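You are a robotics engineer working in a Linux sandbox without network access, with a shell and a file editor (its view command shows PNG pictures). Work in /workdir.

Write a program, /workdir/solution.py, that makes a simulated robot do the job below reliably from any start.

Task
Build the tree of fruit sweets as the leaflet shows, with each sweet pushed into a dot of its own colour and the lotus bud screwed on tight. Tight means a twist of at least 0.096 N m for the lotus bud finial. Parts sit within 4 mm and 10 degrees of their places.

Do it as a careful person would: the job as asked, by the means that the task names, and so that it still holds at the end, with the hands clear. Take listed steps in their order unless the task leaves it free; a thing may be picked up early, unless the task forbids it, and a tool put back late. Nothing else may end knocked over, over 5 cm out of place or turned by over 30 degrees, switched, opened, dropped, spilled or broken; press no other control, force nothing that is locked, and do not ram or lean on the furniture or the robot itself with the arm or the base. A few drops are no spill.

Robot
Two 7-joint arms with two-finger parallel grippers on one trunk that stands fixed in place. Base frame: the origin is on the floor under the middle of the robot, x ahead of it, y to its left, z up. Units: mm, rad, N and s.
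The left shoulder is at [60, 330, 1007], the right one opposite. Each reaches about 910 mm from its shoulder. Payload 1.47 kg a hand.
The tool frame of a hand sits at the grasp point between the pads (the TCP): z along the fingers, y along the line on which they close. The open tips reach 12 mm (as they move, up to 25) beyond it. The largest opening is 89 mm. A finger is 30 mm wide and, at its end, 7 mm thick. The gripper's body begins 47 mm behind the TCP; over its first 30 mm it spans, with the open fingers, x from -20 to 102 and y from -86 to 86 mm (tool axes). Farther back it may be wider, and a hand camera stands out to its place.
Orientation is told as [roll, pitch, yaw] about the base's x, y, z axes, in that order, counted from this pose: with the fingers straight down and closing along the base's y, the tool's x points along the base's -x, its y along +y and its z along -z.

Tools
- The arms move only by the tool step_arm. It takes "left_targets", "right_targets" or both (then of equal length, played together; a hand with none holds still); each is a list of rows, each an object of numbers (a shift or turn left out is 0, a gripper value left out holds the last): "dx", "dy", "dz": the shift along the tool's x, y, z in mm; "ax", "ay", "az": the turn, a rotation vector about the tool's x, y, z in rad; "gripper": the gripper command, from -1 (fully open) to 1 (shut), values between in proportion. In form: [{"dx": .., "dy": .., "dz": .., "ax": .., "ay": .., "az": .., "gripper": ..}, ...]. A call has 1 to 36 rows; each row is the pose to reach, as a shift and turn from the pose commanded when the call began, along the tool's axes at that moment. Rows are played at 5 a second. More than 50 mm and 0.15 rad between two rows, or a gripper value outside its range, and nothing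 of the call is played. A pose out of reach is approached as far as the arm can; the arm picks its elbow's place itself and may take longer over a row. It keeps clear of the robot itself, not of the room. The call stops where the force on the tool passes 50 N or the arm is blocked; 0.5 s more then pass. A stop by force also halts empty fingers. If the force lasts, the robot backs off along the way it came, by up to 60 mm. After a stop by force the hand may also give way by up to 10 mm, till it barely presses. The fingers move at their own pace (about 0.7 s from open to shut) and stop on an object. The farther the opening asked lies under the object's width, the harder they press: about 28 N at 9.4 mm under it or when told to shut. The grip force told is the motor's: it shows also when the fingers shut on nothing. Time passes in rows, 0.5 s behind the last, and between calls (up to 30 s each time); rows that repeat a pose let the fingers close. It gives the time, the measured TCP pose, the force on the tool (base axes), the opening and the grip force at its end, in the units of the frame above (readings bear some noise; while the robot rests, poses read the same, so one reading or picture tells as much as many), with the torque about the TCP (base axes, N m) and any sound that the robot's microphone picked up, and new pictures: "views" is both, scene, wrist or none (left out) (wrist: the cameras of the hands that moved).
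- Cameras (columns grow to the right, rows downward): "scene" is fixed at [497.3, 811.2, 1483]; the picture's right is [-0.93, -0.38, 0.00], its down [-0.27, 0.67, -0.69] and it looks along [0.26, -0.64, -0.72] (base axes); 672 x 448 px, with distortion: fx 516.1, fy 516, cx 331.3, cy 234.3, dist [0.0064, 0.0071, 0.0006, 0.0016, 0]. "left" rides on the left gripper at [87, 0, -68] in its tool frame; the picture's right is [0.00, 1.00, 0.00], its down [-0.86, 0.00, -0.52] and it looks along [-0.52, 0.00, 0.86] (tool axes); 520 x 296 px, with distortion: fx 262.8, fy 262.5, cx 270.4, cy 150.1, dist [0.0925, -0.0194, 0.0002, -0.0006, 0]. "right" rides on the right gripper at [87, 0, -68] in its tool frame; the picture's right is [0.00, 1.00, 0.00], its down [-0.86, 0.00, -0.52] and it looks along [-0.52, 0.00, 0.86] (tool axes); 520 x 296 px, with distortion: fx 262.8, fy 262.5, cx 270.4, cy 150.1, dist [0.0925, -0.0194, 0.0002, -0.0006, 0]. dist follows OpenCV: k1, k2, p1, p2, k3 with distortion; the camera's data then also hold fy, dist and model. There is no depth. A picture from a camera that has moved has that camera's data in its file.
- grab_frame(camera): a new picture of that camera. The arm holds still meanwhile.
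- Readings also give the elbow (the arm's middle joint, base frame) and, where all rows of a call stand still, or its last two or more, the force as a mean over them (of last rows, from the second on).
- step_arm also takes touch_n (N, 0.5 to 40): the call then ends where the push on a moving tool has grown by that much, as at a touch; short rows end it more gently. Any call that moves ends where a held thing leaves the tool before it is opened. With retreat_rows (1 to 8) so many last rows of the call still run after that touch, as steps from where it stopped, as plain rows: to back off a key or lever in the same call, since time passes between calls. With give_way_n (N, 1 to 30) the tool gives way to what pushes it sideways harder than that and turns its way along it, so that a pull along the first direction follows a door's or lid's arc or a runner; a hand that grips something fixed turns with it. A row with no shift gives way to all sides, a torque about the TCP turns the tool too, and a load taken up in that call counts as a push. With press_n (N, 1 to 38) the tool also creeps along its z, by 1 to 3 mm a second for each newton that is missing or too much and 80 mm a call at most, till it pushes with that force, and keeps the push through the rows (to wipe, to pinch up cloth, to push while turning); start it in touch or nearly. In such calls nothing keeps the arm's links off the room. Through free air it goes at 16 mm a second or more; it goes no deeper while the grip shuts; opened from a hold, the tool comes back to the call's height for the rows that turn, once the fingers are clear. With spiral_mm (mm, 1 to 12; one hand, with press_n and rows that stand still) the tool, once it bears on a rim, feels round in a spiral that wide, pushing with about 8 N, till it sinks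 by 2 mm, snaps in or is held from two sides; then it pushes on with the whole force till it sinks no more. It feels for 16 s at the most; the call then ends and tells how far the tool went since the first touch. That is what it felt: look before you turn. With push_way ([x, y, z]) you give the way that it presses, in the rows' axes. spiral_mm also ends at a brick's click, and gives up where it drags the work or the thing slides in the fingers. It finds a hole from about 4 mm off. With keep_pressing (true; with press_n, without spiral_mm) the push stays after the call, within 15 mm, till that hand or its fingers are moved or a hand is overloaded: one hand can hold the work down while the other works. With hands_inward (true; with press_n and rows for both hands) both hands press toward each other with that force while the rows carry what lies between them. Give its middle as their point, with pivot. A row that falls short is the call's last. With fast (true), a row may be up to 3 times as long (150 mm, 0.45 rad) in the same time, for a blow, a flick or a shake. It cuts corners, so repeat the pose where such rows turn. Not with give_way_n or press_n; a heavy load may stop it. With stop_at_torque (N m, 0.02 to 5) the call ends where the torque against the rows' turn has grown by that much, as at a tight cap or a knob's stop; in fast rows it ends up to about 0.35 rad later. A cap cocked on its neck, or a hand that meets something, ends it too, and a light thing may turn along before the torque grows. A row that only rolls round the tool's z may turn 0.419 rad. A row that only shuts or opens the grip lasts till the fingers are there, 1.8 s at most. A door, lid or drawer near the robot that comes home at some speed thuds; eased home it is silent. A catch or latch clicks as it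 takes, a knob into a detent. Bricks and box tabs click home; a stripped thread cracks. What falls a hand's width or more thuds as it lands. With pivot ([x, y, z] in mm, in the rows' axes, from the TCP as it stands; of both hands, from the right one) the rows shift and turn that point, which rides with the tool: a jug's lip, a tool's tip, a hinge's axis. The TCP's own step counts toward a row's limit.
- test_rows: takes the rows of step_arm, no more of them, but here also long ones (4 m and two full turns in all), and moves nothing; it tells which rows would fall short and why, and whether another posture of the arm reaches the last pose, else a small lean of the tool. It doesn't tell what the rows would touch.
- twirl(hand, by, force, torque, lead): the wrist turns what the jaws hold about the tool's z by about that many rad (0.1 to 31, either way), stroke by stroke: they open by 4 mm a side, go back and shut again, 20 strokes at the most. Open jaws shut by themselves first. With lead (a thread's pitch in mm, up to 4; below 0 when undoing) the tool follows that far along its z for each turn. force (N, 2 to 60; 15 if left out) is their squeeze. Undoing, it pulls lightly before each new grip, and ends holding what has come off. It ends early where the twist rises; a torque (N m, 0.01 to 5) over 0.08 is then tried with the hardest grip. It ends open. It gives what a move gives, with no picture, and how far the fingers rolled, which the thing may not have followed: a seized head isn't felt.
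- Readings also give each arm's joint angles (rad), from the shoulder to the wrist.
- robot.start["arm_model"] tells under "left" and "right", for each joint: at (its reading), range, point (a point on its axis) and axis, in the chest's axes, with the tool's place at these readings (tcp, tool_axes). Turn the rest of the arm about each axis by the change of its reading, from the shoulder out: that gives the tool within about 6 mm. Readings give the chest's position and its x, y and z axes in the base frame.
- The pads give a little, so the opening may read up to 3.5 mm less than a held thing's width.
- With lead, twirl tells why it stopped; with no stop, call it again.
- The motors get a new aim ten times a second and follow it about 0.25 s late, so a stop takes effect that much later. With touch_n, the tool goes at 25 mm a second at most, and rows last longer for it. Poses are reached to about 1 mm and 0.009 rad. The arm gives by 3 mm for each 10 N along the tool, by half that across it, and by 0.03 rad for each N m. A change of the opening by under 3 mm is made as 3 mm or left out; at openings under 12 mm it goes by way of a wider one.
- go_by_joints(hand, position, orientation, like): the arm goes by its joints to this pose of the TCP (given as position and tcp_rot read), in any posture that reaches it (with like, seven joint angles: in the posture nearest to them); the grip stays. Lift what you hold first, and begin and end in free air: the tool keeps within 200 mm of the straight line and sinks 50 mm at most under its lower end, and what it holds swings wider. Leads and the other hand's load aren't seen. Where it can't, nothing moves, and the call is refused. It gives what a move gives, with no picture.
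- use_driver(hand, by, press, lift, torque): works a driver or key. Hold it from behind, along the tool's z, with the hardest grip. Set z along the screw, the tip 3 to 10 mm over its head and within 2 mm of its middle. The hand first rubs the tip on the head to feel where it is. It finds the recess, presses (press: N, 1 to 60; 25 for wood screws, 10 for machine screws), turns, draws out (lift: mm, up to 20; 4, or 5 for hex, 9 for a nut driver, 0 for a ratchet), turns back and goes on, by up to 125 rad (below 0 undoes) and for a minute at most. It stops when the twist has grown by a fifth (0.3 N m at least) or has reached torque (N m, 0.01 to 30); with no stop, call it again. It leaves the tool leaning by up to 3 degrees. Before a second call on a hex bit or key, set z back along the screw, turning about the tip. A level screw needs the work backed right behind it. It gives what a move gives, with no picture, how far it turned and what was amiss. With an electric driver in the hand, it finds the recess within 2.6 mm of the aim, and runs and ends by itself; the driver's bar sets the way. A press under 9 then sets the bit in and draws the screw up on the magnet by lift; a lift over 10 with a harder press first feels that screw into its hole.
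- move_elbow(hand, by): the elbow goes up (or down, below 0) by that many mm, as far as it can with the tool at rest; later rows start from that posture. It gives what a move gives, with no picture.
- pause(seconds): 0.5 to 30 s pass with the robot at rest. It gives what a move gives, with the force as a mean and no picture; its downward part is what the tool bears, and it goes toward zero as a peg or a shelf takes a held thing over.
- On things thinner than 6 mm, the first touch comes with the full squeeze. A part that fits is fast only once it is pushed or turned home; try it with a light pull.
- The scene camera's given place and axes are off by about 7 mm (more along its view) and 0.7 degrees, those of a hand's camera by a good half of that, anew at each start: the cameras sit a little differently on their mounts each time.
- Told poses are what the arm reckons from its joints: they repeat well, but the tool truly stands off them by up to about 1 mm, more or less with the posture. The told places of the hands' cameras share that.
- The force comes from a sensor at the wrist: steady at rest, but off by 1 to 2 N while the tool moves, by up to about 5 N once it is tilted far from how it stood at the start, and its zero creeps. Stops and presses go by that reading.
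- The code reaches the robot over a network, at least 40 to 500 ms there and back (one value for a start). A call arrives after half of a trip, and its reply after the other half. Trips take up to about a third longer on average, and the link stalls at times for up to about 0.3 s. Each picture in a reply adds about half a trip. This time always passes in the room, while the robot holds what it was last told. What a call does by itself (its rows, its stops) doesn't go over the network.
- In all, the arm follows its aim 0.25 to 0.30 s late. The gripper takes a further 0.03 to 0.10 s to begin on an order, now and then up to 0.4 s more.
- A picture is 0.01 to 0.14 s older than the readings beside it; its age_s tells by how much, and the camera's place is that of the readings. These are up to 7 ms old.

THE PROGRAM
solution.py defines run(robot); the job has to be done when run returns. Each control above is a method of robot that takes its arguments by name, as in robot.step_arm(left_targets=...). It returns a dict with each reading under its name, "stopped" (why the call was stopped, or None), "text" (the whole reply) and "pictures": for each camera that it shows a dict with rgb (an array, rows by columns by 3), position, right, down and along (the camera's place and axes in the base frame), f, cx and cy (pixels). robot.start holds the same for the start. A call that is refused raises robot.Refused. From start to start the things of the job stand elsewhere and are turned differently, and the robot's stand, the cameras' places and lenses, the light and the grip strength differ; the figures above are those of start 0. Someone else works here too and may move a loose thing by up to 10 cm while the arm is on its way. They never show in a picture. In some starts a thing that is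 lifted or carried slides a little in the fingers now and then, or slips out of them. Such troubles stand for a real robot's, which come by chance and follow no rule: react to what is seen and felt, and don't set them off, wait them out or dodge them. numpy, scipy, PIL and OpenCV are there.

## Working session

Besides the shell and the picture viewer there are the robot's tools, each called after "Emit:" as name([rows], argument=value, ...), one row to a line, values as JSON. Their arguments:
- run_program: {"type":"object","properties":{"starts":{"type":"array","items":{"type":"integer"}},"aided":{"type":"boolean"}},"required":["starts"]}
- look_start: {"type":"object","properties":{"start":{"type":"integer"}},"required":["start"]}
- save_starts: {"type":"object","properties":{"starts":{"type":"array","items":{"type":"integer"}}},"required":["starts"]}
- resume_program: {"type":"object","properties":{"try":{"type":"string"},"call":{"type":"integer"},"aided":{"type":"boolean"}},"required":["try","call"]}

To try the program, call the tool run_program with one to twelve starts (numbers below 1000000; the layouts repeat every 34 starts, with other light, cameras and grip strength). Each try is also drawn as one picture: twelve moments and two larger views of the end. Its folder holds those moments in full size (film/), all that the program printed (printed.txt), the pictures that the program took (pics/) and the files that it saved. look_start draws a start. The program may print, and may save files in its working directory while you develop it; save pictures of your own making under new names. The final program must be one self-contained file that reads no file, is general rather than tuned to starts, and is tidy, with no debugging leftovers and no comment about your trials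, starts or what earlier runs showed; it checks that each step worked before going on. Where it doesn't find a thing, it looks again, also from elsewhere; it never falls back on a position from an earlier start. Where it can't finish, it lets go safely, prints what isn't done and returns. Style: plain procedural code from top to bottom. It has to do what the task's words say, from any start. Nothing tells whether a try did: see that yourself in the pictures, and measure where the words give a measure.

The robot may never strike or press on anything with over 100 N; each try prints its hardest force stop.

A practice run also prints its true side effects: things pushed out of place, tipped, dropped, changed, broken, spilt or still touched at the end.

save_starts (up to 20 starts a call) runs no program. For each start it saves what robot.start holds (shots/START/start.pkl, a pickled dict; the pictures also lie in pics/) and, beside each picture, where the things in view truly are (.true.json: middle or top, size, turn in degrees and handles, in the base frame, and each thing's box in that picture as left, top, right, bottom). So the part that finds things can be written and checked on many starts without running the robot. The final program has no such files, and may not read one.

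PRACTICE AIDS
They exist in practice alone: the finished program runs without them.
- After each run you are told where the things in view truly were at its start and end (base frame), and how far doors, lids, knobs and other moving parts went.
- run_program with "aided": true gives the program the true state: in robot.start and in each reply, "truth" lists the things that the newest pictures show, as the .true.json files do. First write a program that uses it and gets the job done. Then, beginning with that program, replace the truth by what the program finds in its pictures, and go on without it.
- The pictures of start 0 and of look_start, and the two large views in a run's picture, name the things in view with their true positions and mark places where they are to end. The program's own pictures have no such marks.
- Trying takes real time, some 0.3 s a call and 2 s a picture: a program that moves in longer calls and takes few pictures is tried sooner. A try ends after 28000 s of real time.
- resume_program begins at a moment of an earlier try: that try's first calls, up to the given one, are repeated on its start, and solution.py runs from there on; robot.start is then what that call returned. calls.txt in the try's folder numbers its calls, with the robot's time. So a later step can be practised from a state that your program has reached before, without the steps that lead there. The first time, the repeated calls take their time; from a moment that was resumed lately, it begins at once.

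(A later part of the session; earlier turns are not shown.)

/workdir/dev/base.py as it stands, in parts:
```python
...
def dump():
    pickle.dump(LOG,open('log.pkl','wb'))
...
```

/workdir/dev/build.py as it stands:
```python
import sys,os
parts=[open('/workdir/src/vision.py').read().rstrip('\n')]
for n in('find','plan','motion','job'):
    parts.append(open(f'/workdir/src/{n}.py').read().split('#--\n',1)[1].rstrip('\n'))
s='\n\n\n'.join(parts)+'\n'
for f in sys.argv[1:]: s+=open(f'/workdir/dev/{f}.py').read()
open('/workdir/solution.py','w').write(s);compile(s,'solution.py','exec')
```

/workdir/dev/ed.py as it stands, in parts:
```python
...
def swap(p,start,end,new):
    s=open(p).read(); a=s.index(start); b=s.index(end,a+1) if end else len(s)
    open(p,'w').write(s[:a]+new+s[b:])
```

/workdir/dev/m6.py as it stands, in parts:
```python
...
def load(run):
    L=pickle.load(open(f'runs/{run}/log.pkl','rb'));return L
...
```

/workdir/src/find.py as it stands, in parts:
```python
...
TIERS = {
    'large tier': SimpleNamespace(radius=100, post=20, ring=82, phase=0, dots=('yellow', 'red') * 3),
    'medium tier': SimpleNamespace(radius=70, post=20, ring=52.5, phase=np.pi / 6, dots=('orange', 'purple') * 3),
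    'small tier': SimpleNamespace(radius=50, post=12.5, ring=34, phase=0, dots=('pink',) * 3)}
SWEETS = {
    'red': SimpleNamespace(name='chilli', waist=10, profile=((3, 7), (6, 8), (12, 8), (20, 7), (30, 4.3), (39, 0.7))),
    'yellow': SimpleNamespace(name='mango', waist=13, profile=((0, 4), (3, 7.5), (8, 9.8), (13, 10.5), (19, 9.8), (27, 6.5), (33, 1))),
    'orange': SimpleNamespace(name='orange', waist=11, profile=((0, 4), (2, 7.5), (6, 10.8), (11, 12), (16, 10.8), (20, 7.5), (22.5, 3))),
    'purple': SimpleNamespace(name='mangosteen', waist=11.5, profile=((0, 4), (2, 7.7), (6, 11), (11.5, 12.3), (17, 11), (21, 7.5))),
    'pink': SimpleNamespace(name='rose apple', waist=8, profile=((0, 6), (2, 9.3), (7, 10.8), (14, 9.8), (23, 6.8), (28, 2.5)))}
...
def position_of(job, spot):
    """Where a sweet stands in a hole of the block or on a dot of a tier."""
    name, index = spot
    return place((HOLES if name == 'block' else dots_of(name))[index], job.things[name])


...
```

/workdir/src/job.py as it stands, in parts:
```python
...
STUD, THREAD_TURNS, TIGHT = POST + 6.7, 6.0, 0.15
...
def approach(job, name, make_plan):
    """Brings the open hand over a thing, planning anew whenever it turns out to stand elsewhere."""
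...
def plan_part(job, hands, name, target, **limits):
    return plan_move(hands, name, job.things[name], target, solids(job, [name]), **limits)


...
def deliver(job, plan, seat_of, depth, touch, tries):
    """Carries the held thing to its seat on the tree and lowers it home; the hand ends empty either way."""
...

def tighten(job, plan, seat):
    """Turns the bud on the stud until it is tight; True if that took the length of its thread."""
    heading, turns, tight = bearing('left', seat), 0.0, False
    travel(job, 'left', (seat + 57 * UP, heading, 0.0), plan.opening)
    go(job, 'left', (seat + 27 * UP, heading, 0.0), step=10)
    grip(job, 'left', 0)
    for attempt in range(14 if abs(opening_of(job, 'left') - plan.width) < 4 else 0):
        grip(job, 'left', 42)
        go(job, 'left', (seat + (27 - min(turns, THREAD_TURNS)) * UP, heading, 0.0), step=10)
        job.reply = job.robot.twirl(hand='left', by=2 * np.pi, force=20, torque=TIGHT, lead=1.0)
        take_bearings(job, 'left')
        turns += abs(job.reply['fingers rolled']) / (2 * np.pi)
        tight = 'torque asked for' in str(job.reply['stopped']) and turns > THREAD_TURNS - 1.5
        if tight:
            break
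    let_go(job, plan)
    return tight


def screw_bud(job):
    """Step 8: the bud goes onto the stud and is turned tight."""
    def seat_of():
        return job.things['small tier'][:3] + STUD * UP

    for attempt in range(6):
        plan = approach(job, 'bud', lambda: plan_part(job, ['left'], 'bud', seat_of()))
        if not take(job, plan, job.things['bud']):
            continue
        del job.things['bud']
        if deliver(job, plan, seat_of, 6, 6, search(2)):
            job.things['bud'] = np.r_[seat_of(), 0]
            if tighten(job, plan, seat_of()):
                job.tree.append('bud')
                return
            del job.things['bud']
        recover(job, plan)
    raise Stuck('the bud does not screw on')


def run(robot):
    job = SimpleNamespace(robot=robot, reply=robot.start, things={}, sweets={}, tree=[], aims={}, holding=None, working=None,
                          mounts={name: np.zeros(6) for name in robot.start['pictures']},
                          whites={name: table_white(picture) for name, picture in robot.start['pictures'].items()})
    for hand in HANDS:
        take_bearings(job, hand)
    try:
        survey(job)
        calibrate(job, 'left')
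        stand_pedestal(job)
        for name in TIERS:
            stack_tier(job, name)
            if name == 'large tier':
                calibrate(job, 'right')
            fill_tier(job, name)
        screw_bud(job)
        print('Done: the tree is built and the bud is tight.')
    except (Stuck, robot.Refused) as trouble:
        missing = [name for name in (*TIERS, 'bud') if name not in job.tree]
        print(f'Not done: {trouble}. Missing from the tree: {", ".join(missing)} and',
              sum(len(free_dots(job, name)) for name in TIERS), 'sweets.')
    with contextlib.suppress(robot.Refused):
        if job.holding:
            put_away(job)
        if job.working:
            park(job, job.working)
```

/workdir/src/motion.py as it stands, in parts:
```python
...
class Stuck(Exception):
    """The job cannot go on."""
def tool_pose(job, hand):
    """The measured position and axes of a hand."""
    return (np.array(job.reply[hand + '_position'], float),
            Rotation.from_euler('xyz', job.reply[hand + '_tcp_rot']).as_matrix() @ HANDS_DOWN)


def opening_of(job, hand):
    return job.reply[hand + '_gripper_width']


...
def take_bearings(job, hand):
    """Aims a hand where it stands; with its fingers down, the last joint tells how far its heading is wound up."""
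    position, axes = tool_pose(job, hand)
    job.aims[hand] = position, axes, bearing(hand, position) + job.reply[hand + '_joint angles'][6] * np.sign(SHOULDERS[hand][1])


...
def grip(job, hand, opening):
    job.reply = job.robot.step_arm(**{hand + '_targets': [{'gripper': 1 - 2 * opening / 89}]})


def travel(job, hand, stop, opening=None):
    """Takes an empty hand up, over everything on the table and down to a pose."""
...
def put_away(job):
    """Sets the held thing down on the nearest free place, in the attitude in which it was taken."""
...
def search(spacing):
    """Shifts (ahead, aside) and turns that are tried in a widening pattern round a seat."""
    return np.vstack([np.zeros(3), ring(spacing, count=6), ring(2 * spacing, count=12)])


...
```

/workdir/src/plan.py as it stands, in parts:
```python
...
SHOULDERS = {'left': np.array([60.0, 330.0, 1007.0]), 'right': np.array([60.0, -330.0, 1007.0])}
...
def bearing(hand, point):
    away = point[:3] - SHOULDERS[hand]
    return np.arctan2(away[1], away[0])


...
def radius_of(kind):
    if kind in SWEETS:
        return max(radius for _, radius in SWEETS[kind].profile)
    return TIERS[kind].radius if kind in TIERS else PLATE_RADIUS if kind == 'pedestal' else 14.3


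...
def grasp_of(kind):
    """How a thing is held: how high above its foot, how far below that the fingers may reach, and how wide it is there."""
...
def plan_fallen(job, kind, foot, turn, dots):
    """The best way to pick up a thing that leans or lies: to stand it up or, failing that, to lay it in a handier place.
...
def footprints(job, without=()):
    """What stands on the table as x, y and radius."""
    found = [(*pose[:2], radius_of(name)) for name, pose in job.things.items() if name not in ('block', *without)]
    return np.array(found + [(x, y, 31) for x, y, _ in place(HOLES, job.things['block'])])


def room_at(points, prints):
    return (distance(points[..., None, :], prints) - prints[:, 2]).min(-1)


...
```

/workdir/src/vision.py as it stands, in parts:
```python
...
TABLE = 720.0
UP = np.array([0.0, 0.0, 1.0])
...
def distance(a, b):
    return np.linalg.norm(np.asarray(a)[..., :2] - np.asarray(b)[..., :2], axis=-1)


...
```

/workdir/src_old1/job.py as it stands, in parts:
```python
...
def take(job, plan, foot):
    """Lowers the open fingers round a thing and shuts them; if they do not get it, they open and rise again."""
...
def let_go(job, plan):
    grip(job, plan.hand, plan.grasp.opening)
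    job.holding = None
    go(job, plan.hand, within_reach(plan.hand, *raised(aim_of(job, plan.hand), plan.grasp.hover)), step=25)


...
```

```bash
cd /workdir; cat > /tmp/e.py <<'E'
import sys; sys.path.insert(0,'dev'); from ed import *
p='src/job.py'
swap(p,'def tighten','def run(','''def tighten(job, plan, seat):
    """Turns the bud on the stud until it is tight at the end of its thread; False if it does not stand there."""
    heading, turns = bearing('left', seat), 0.0
    travel(job, 'left', (seat + 57 * UP, heading, 0.0), plan.opening)
    go(job, 'left', (seat + 27 * UP, heading, 0.0), step=10)
    grip(job, 'left', 0)
    if abs(opening_of(job, 'left') - plan.width) > 4:
        let_go(job, plan)
        return False
    by = 2 * np.pi
    for attempt in range(16):
        go(job, 'left', (seat + (27 - np.clip(turns, 0, THREAD_TURNS)) * UP, heading, 0.0), step=10, opening=42)
        job.reply = job.robot.twirl(hand='left', by=by, force=20, torque=TIGHT, lead=np.sign(by))
        take_bearings(job, 'left')
        turns += np.sign(by) * abs(job.reply['fingers rolled']) / (2 * np.pi)
        stiff = by > 0 and 'torque asked for' in str(job.reply['stopped'])
        if stiff and turns > THREAD_TURNS - 1.5:
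            let_go(job, plan)
            return True
        by = -np.pi if stiff else 2 * np.pi
    let_go(job, plan)
    raise Stuck('the bud does not get tight')


def screw_bud(job):
    """Step 8: the bud goes onto the stud and is turned tight."""
    def seat_of():
        return job.things['small tier'][:3] + STUD * UP

    for attempt in range(6):
        plan = approach(job, 'bud', lambda: plan_part(job, ['left'], 'bud', seat_of()))
        if not take(job, plan, job.things['bud']):
            continue
        del job.things['bud']
        if deliver(job, plan, seat_of, 6, 6, search(2)):
            job.things['bud'] = np.r_[seat_of(), 0]
            if tighten(job, plan, seat_of()):
                return
            del job.things['bud']
        recover(job, plan)
    raise Stuck('the bud does not go onto its stud')


''')
sub(p,"missing = [name for name in (*TIERS, 'bud') if name not in job.tree]","missing = [name for name in TIERS if name not in job.tree] + ['the tightened bud']",
"by=by, force=20, torque=TIGHT, lead=np.sign(by))","by=by, force=20, torque=TIGHT, lead=1.0 if by > 0 else -1.0)")
E
python /tmp/e.py
cat > dev/wrap.py <<'E'


# ---- development wrapper
import pickle, time, traceback, copy
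np.set_printoptions(suppress=True, precision=1, linewidth=220)
LOG = []
DEV = SimpleNamespace(job=None, t0=time.time(), n=0, drop=False, fits=[])
def _truth(r):
    return r.get('truth') or []
def _state(j):
    return None if j is None else copy.deepcopy(dict(things=j.things, sweets=j.sweets, mounts=j.mounts, tree=j.tree, layout=getattr(j, 'layout', None), whites=j.whites,
        holding=j.holding and SimpleNamespace(**{k: v for k, v in vars(j.holding).items() if k != 'view'})))
class Spy:
    def __init__(s, robot): s.r = robot; s.start = robot.start; s.Refused = robot.Refused; LOG.append(('start', {}, robot.start, None))
    def __getattr__(s, name):
        def call(**kw):
            j = DEV.job
            r = getattr(s.r, name)(**kw); DEV.n += 1
            LOG.append((name, kw, r, _state(j)))
            if name != 'grab_frame':
                h = kw.get('hand') or ('left' if 'left_targets' in kw else 'right')
                rows = kw.get(h + '_targets', [])
                print(f"  #{DEV.n} {r['time']:.1f} {h[0]} {len(rows)}", np.array(r[h + '_position']), np.degrees(r[h + '_tcp_rot']), 'F', r[h + '_force'], 'T', r[h + '_ft_torque'][2], 'w', r[h + '_gripper_width'], r[h + '_grasp_force'], 'touch' if 'touch_n' in kw else '', (r['stopped'] or '')[:90], *[l[:150] for l in r['text'].split('\n') if l.startswith(('sound', 'heard', 'micro', 'note', 'fingers rolled')) or 'out of reach' in l])
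            else:
                print(f"  #{DEV.n} look", kw['camera'], *[f"[{t['name']} {t['centre']} yaw {t['yaw']} tilt {t['tilt']} foot {t['foot_top_z'][0]}]" for t in _truth(r) if t['tilt'] > 1 or j is not None and j.holding is not None and np.linalg.norm(np.array(t['centre']) - tool_pose(j, j.holding.hand)[0]) < 36])
            return r
        return call
def _trace(name, after=None):
    f = globals()[name]
    def g(job, *a, **k):
        DEV.job = job; t0 = time.process_time()
        print(f'> {name}', *[x for x in a if isinstance(x, (str, tuple))], f'real {time.time() - DEV.t0:.0f}')
        out = f(job, *a, **k)
        DEV.cpu = time.process_time() - t0
        if after: after(job, out, *a)
        return out
    globals()[name] = g
def _cmp(job, name):
    T = _truth(LOG[-1][2]); p = job.things.get(name)
    if p is None: return ''
    if name == 'block':
        e = [np.array(min(T, key=lambda t: distance(t['centre'], position_of(job, s)))['centre'][:2]) - position_of(job, s)[:2] for s in job.sweets if s[0] == 'block' and T]
        e = [x for x in e if np.hypot(*x) < 15]
        return f'{p[:3]} {np.degrees(p[3]):.1f} err {-np.mean(e, 0) if e else None}'
    t = [t for t in T if name.split()[0] in t['name']]
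    return f'{p[:3]} {np.degrees(p[3]):.1f}' + (f" err {p[:2] - t[0]['centre'][:2]} {(np.degrees(p[3]) - t[0]['yaw'] - 30) % 120 - 60:.1f} foot {t[0]['foot_top_z'][0]}" if t else '')
def _fit(job, out, views, kind, near):
    u = out[2].apply(UP); DEV.fits.append((DEV.n, kind, near))
    print(f'  = fit {kind} {out[0]:.2f} near', near, 'foot', out[1], f'way {np.degrees(np.arctan2(u[1], u[0])):.0f} lean {np.degrees(np.arccos(u[2])):.0f} cpu {DEV.cpu:.1f}')
def _pf(job, p, *a):
    print('  = plan', f'cost {p.cost:.1f} cpu {DEV.cpu:.1f}', p.cost < np.inf and f'{p.hand} pick {np.degrees(p.pick):.0f} tilt {np.degrees(p.tilt - p.lean):.0f} put {np.degrees(p.put):.0f} tilt {np.degrees(p.tilt):.0f} bite {p.bite:.1f} hold {p.hold} open {p.opening} to {p.dot} {p.target}')
for _n in ('survey', 'stand_pedestal', 'stack_tier', 'screw_bud', 'move_aside', 'approach_peg', 'find_fallen', 'put_away', 'set_down'):
    _trace(_n)
_trace('recover', lambda job, out, plan: print('  = recovered', plan.kind))
_trace('plant', lambda job, out, plan, dot: print('  = planted', out, plan.kind))
_trace('fit_loose', _fit)
_trace('plan_fallen', _pf)
_trace('calibrate', lambda job, out, hand: print('  mount', job.mounts[hand] * [1, 1, 1, 1e3, 1e3, 1e3]))
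_trace('measured_in', lambda job, out, view, name: print('  =', out, _cmp(job, name)))
_trace('locate', lambda job, out, name, *a: print('  located', name, job.things[name]))
_trace('settle', lambda job, out, plan, *a: print('  = settle', out, plan.kind, plan.hand, f'tilt {np.degrees(plan.tilt):.0f}'))
_run = run
def run(robot):
    import sys, re
    out, sys.stdout = sys.stdout, open('dev.txt', 'w', buffering=1)
    try: _run(Spy(robot))
    except Exception: traceback.print_exc(file=sys.stdout)
    finally:
        print('real', round(time.time() - DEV.t0), 'calls', DEV.n); pickle.dump(LOG, open('log.pkl', 'wb')); pickle.dump(DEV.fits, open('fits.pkl', 'wb'))
        sys.stdout = out
        print(*[l[:110] for l in open('dev.txt').read().split('\n') if re.match('Done|Not|real|Trace|\\w+Error|\\w*Refused|! ', l)][:12], sep='\n')
E
cat > dev/inject.py <<'E'


# ---- development: lets things go on purpose, to practise the recovery
DEV.skip, DEV.done, DEV.rng = set(), {}, None
_go, _recover, _free = go, recover, free_dots
def go(job, hand, *stops, step=45.0, **options):
    plan = job.holding
    if DEV.rng is None and 'bud' in job.things: DEV.rng = np.random.default_rng(int(job.things['bud'][0] * 10 + job.things['bud'][1]))
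    if plan and step == 30 and not hasattr(plan, 'source') and not hasattr(plan, 'tossed'):
        plan.tossed = True
        count = DEV.done.get(plan.kind, 0)
        if count < (2 if plan.kind in SWEETS else 1) and DEV.rng.random() < DROPS.get(plan.kind, DROPS['sweet']):
            DEV.done[plan.kind] = count + 1
            robot = job.robot
            def step_arm(**kw):
                rows = kw[hand + '_targets']; k = int(DEV.rng.integers(0, len(rows)) * DROPS['share'])
                rows = rows[:k + 3]; rows[k]['gripper'] = 1 - 2 * (plan.width + 16) / 89
                robot.step_arm(**{hand + '_targets': rows})
                r = dict(robot.step_arm(**{hand + '_targets': [{'dz': 0.0}] * 3})); r['stopped'] = 'the held thing left the tool'
                print('INJECT', plan.kind, k, r[hand + '_position'])
                return r
            job.robot = SimpleNamespace(step_arm=step_arm)
            try: return _go(job, hand, *stops, step=step, **options)
            finally: job.robot = robot
    return _go(job, hand, *stops, step=step, **options)
def free_dots(job, name, colours=SWEETS):
    return [d for d in _free(job, name, colours) if d not in DEV.skip]
def recover(job, plan):
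    try: _recover(job, plan)
    except Stuck as trouble:
        if plan.kind not in SWEETS: raise
        print('! ', trouble)
        if job.holding: put_away(job)
        DEV.skip.add(max(free_dots(job, job.tree[-1], [plan.kind]), key=lambda dot: distance(position_of(job, dot), SHOULDERS['right'])))
E
echo "
DROPS = {'large tier': 0.4, 'medium tier': 0.4, 'small tier': 0.4, 'bud': 1.0, 'pedestal': 0, 'sweet': 0.5, 'share': 1.0}" > dev/d1.py
python dev/build.py wrap inject d1
cat > dev/t12.py <<'E'
import pickle,sys,time; sys.path[:0]=['src']
from job import *
np.set_printoptions(suppress=True,precision=1,linewidth=220)
L=pickle.load(open('runs/011_start6/log.pkl','rb'))
sts=[e[3] for e in L if e[3] and len(e[3]['things'])==6]
layout=footprints(SimpleNamespace(**sts[0]))
rng=np.random.default_rng(0)
for want,kinds in (('large tier',['red','yellow']),('medium tier',['orange','purple'])):
    st=[s for s in sts if s['tree'] and s['tree'][-1]==want][-8]; job=SimpleNamespace(**st); job.layout=layout; job.holding=None
    print(want,{k:v for k,v in job.things.items()})
    for kind in kinds+['bud']:
        j=SimpleNamespace(**vars(job)); j.things={k:v for k,v in job.things.items() if k!=kind}
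        dots=[min([(want,i) for i,c in enumerate(TIERS[want].dots) if c==kind],key=lambda d:distance(position_of(j,d),SHOULDERS['right']))] if kind in SWEETS else []
        j.sweets={k:v for k,v in job.sweets.items() if k not in dots}
        for n in range(6):
            while True:
                c=np.array([rng.uniform(530,830),rng.uniform(-300,560),TABLE+radius_of(kind)])
                if room_at(c,footprints(j))>radius_of(kind)+5: break
            lean={'red':[91],'yellow':[88,106],'orange':[90,61],'purple':[90,62,133],'bud':[86]}[kind]; lean=np.radians(rng.choice(lean)); way=rng.uniform(-3.14,3.14)
            turn=Rotation.from_euler('yz',[lean,way]); foot=c-grasp_of(kind).height*turn.apply(UP)
            t0=time.time(); p=plan_fallen(j,kind,foot,turn,dots)
            print(kind,c,f'room {room_at(c,footprints(j)):.0f} way {np.degrees(way):.0f} lean {np.degrees(lean):.0f}',f'cost {p.cost:.1f} {time.time()-t0:.1f}s', p.cost < np.inf and f'{p.hand} pick {np.degrees(p.pick):.0f}/{np.degrees(p.tilt - p.lean):.0f} put {np.degrees(p.put):.0f}/{np.degrees(p.tilt):.0f} bite {p.bite:.1f} ac {p.hold[0]} open {p.opening:.0f} to {p.dot or p.target}')
E
python dev/t12.py
```

```text
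large tier {'pedestal': array([584. , 107.8, 720. ,   0.1]), 'medium tier': array([ 782.9, -109.3,  720. ,   -0.2]), 'small tier': array([591.9, 336.5, 720. ,   0.3]), 'block': array([ 606.4, -126. ,  720. ,    0.1]), 'bud': array([633., 455., 720.,   0.]), 'large tier': array([584. , 107.8, 772. ,   0.1])}
red [ 542.3 -285.8  728. ] room 43 way 113 lean 91 cost 1.4 0.7s right pick 113/-0 put 44/91 bite 6.0 ac -5.0 open 27 to ('large tier', 3)
red [803.8 221.7 728. ] room 148 way 83 lean 91 cost 10.3 0.6s left pick 54/29 put 11/29 bite 3.0 ac -8.0 open 41 to [720. 256. 718.]
red [693.1 504.2 728. ] room 63 way 114 lean 91 cost 1.4 0.7s left pick 114/-0 put -28/91 bite 6.0 ac -5.0 open 27 to ('large tier', 3)
red [530.8 437.4 728. ] room 68 way -168 lean 91 cost 7.2 0.6s left pick 12/-0 put -122/-0 bite 6.0 ac 0.0 open 28 to [560. 440. 718.]
red [789.  165.7 728. ] room 113 way -72 lean 91 cost 8.0 0.4s left pick -72/23 put -6/23 bite 3.6 ac -8.0 open 28 to [720. 256. 718.]
red [ 656.8 -275.6  728. ] room 33 way -135 lean 91 cost 7.4 0.6s right pick 45/-0 put -131/-0 bite 6.0 ac 0.0 open 28 to [ 656. -296.  718.]
yellow [731.2 256.6 730.5] room 109 way -42 lean 88 cost 0.6 0.6s left pick -42/0 put 38/88 bite 8.5 ac -2.5 open 32 to ('large tier', 4)
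yellow [829.2 543.5 730.5] room 201 way 67 lean 106 cost 7.6 0.6s left pick 67/63 put 21/63 bite 5.0 ac -8.0 open 33 to [672.  568.  717.5]
yellow [725.1 292.1 730.5] room 90 way -131 lean 106 cost 2.4 0.7s left pick -131/-17 put 29/89 bite 3.6 ac -2.0 open 32 to ('large tier', 4)
yellow [746.4 151.8 730.5] room 68 way -68 lean 88 cost 3.2 0.6s left pick -68/6 put 38/94 bite 7.3 ac -2.5 open 32 to ('large tier', 4)
yellow [675.8 465.  730.5] room 30 way -51 lean 88 cost 2.3 0.8s left pick -51/0 put 38/88 bite 8.5 ac -2.5 open 32 to ('large tier', 4)
yellow [701.5 -23.2 730.5] room 26 way 34 lean 106 cost 6.3 0.6s right pick 34/6 put 4/6 bite 7.3 ac -2.5 open 33 to [ 704.  -280.   717.5]
bud [ 717.  -227.7  734.3] room 33 way 120 lean 86 cost 2.6 0.9s right pick 120/-11 put -1/75 bite 9.5 ac 0.0 open 46 to [ 720. -336.  720.]
bud [ 792.9 -249.6  734.3] room 71 way -59 lean 86 cost 6.5 0.6s right pick -59/40 put 4/40 bite 10.2 ac -8.0 open 41 to [ 712.  -280.   712.3]
bud [704.1 -43.1 734.3] room 28 way 62 lean 86 cost 10.8 1.0s right pick 5/40 put -7/40 bite 10.2 ac -8.0 open 62 to [ 712.  -280.   712.3]
bud [589.9 510.2 734.3] room 124 way -49 lean 86 cost 0.4 0.7s left pick -49/-17 put 19/69 bite 8.2 ac 0.0 open 46 to [592. 512. 720.]
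bud [561.6 241.  734.3] room 35 way 154 lean 86 cost 1.6 0.7s left pick -26/63 put 35/-23 bite 9.4 ac -6.0 open 46 to [656. 248. 720.]
bud [662.1 520.9 734.3] room 147 way -0 lean 86 cost 0.4 0.6s left pick -0/-11 put 17/75 bite 9.5 ac 0.0 open 46 to [664. 520. 720.]
medium tier {'pedestal': array([583.8, 108.4, 720. ,   0.1]), 'small tier': array([591.9, 336.5, 720. ,   0.3]), 'block': array([ 606.9, -126.4,  720. ,    0. ]), 'bud': array([633., 455., 720.,   0.]), 'large tier': array([583.8, 108.4, 772. ,   0.1]), 'medium tier': array([583.8, 108.4, 832. ,   0.1])}
orange [657.6 233.4 732. ] room 45 way 162 lean 90 cost 10.5 1.1s left pick 39/-0 put -83/-0 bite 10.0 ac 0.0 open 54 to [728. 264. 721.]
orange [668.  351.6 732. ] room 28 way -1 lean 61 cost 0.4 1.1s left pick -1/17 put 41/78 bite 8.1 ac -7.5 open 35 to ('medium tier', 4)
orange [688.8 375.8 732. ] room 55 way 84 lean 90 cost 1.2 0.9s left pick 84/-11 put 41/79 bite 6.3 ac -4.5 open 35 to ('medium tier', 4)
orange [743.3 501.6 732. ] room 105 way -139 lean 90 cost 6.7 0.6s left pick 41/6 put -119/6 bite 8.8 ac -2.5 open 36 to [696. 504. 721.]
orange [748.7 497.6 732. ] room 109 way -175 lean 61 cost 1.0 0.8s left pick 5/46 put -62/-15 bite 6.1 ac -7.0 open 35 to ('medium tier', 4)
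orange [789.1 543.8 732. ] room 165 way 165 lean 61 cost 0.5 1.1s left pick -15/63 put -45/2 bite 8.3 ac -8.0 open 35 to ('medium tier', 4)
purple [574.6 536.5 732.3] room 86 way 116 lean 62 cost 0.5 1.3s left pick 116/11 put -10/73 bite 8.5 ac -5.0 open 36 to ('medium tier', 3)
purple [770.6 494.2 732.3] room 129 way -84 lean 133 cost 8.6 0.6s left pick -56/29 put -5/29 bite 7.9 ac -8.0 open 36 to [704.  472.  720.8]
purple [ 809.3 -265.2  732.3] room 133 way 41 lean 133 cost 6.4 0.6s right pick 41/17 put -1/70 bite 8.5 ac -7.5 open 37 to [ 720.  -336.   720.8]
purple [683.8 499.  732.3] room 53 way -156 lean 133 cost 7.2 0.5s left pick 24/46 put -119/-7 bite 7.6 ac -8.0 open 37 to [688.  496.  720.8]
purple [ 782.4 -242.6  732.3] room 101 way -25 lean 62 cost 0.2 0.6s right pick -25/11 put 40/73 bite 8.5 ac -5.0 open 36 to ('medium tier', 3)
purple [819.8 183.5 732.3] room 148 way -87 lean 62 cost 8.6 0.7s left pick -58/34 put -24/34 bite 7.7 ac -8.0 open 37 to [728.  256.  720.8]
bud [602.5 463.8 734.3] room 78 way -99 lean 86 cost 1.5 0.7s left pick -99/-11 put 14/75 bite 9.5 ac 0.0 open 46 to [600. 464. 720.]
bud [705.8 176.5 734.3] room 40 way 111 lean 86 cost 10.3 1.0s left pick 54/-0 put -18/-0 bite 12.3 ac 0.0 open 62 to [728.  256.  712.3]
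bud [698.1 -52.  734.3] room 21 way -31 lean 86 cost 8.3 0.8s right pick -3/17 put -13/17 bite 10.6 ac -7.5 open 54 to [ 712.  -280.   712.3]
bud [775.4 238.8 734.3] room 132 way 165 lean 86 cost 0.7 0.6s left pick -15/57 put 78/-29 bite 8.0 ac -5.5 open 46 to [712. 240. 720.]
bud [708.2 429.5 734.3] room 99 way -128 lean 86 cost 0.8 0.7s left pick -128/-17 put -8/69 bite 8.2 ac 0.0 open 46 to [712. 440. 720.]
bud [652.  482.6 734.3] room 108 way -164 lean 86 cost 0.6 0.6s left pick 16/63 put 66/-23 bite 9.4 ac -6.0 open 46 to [648. 480. 720.]
```

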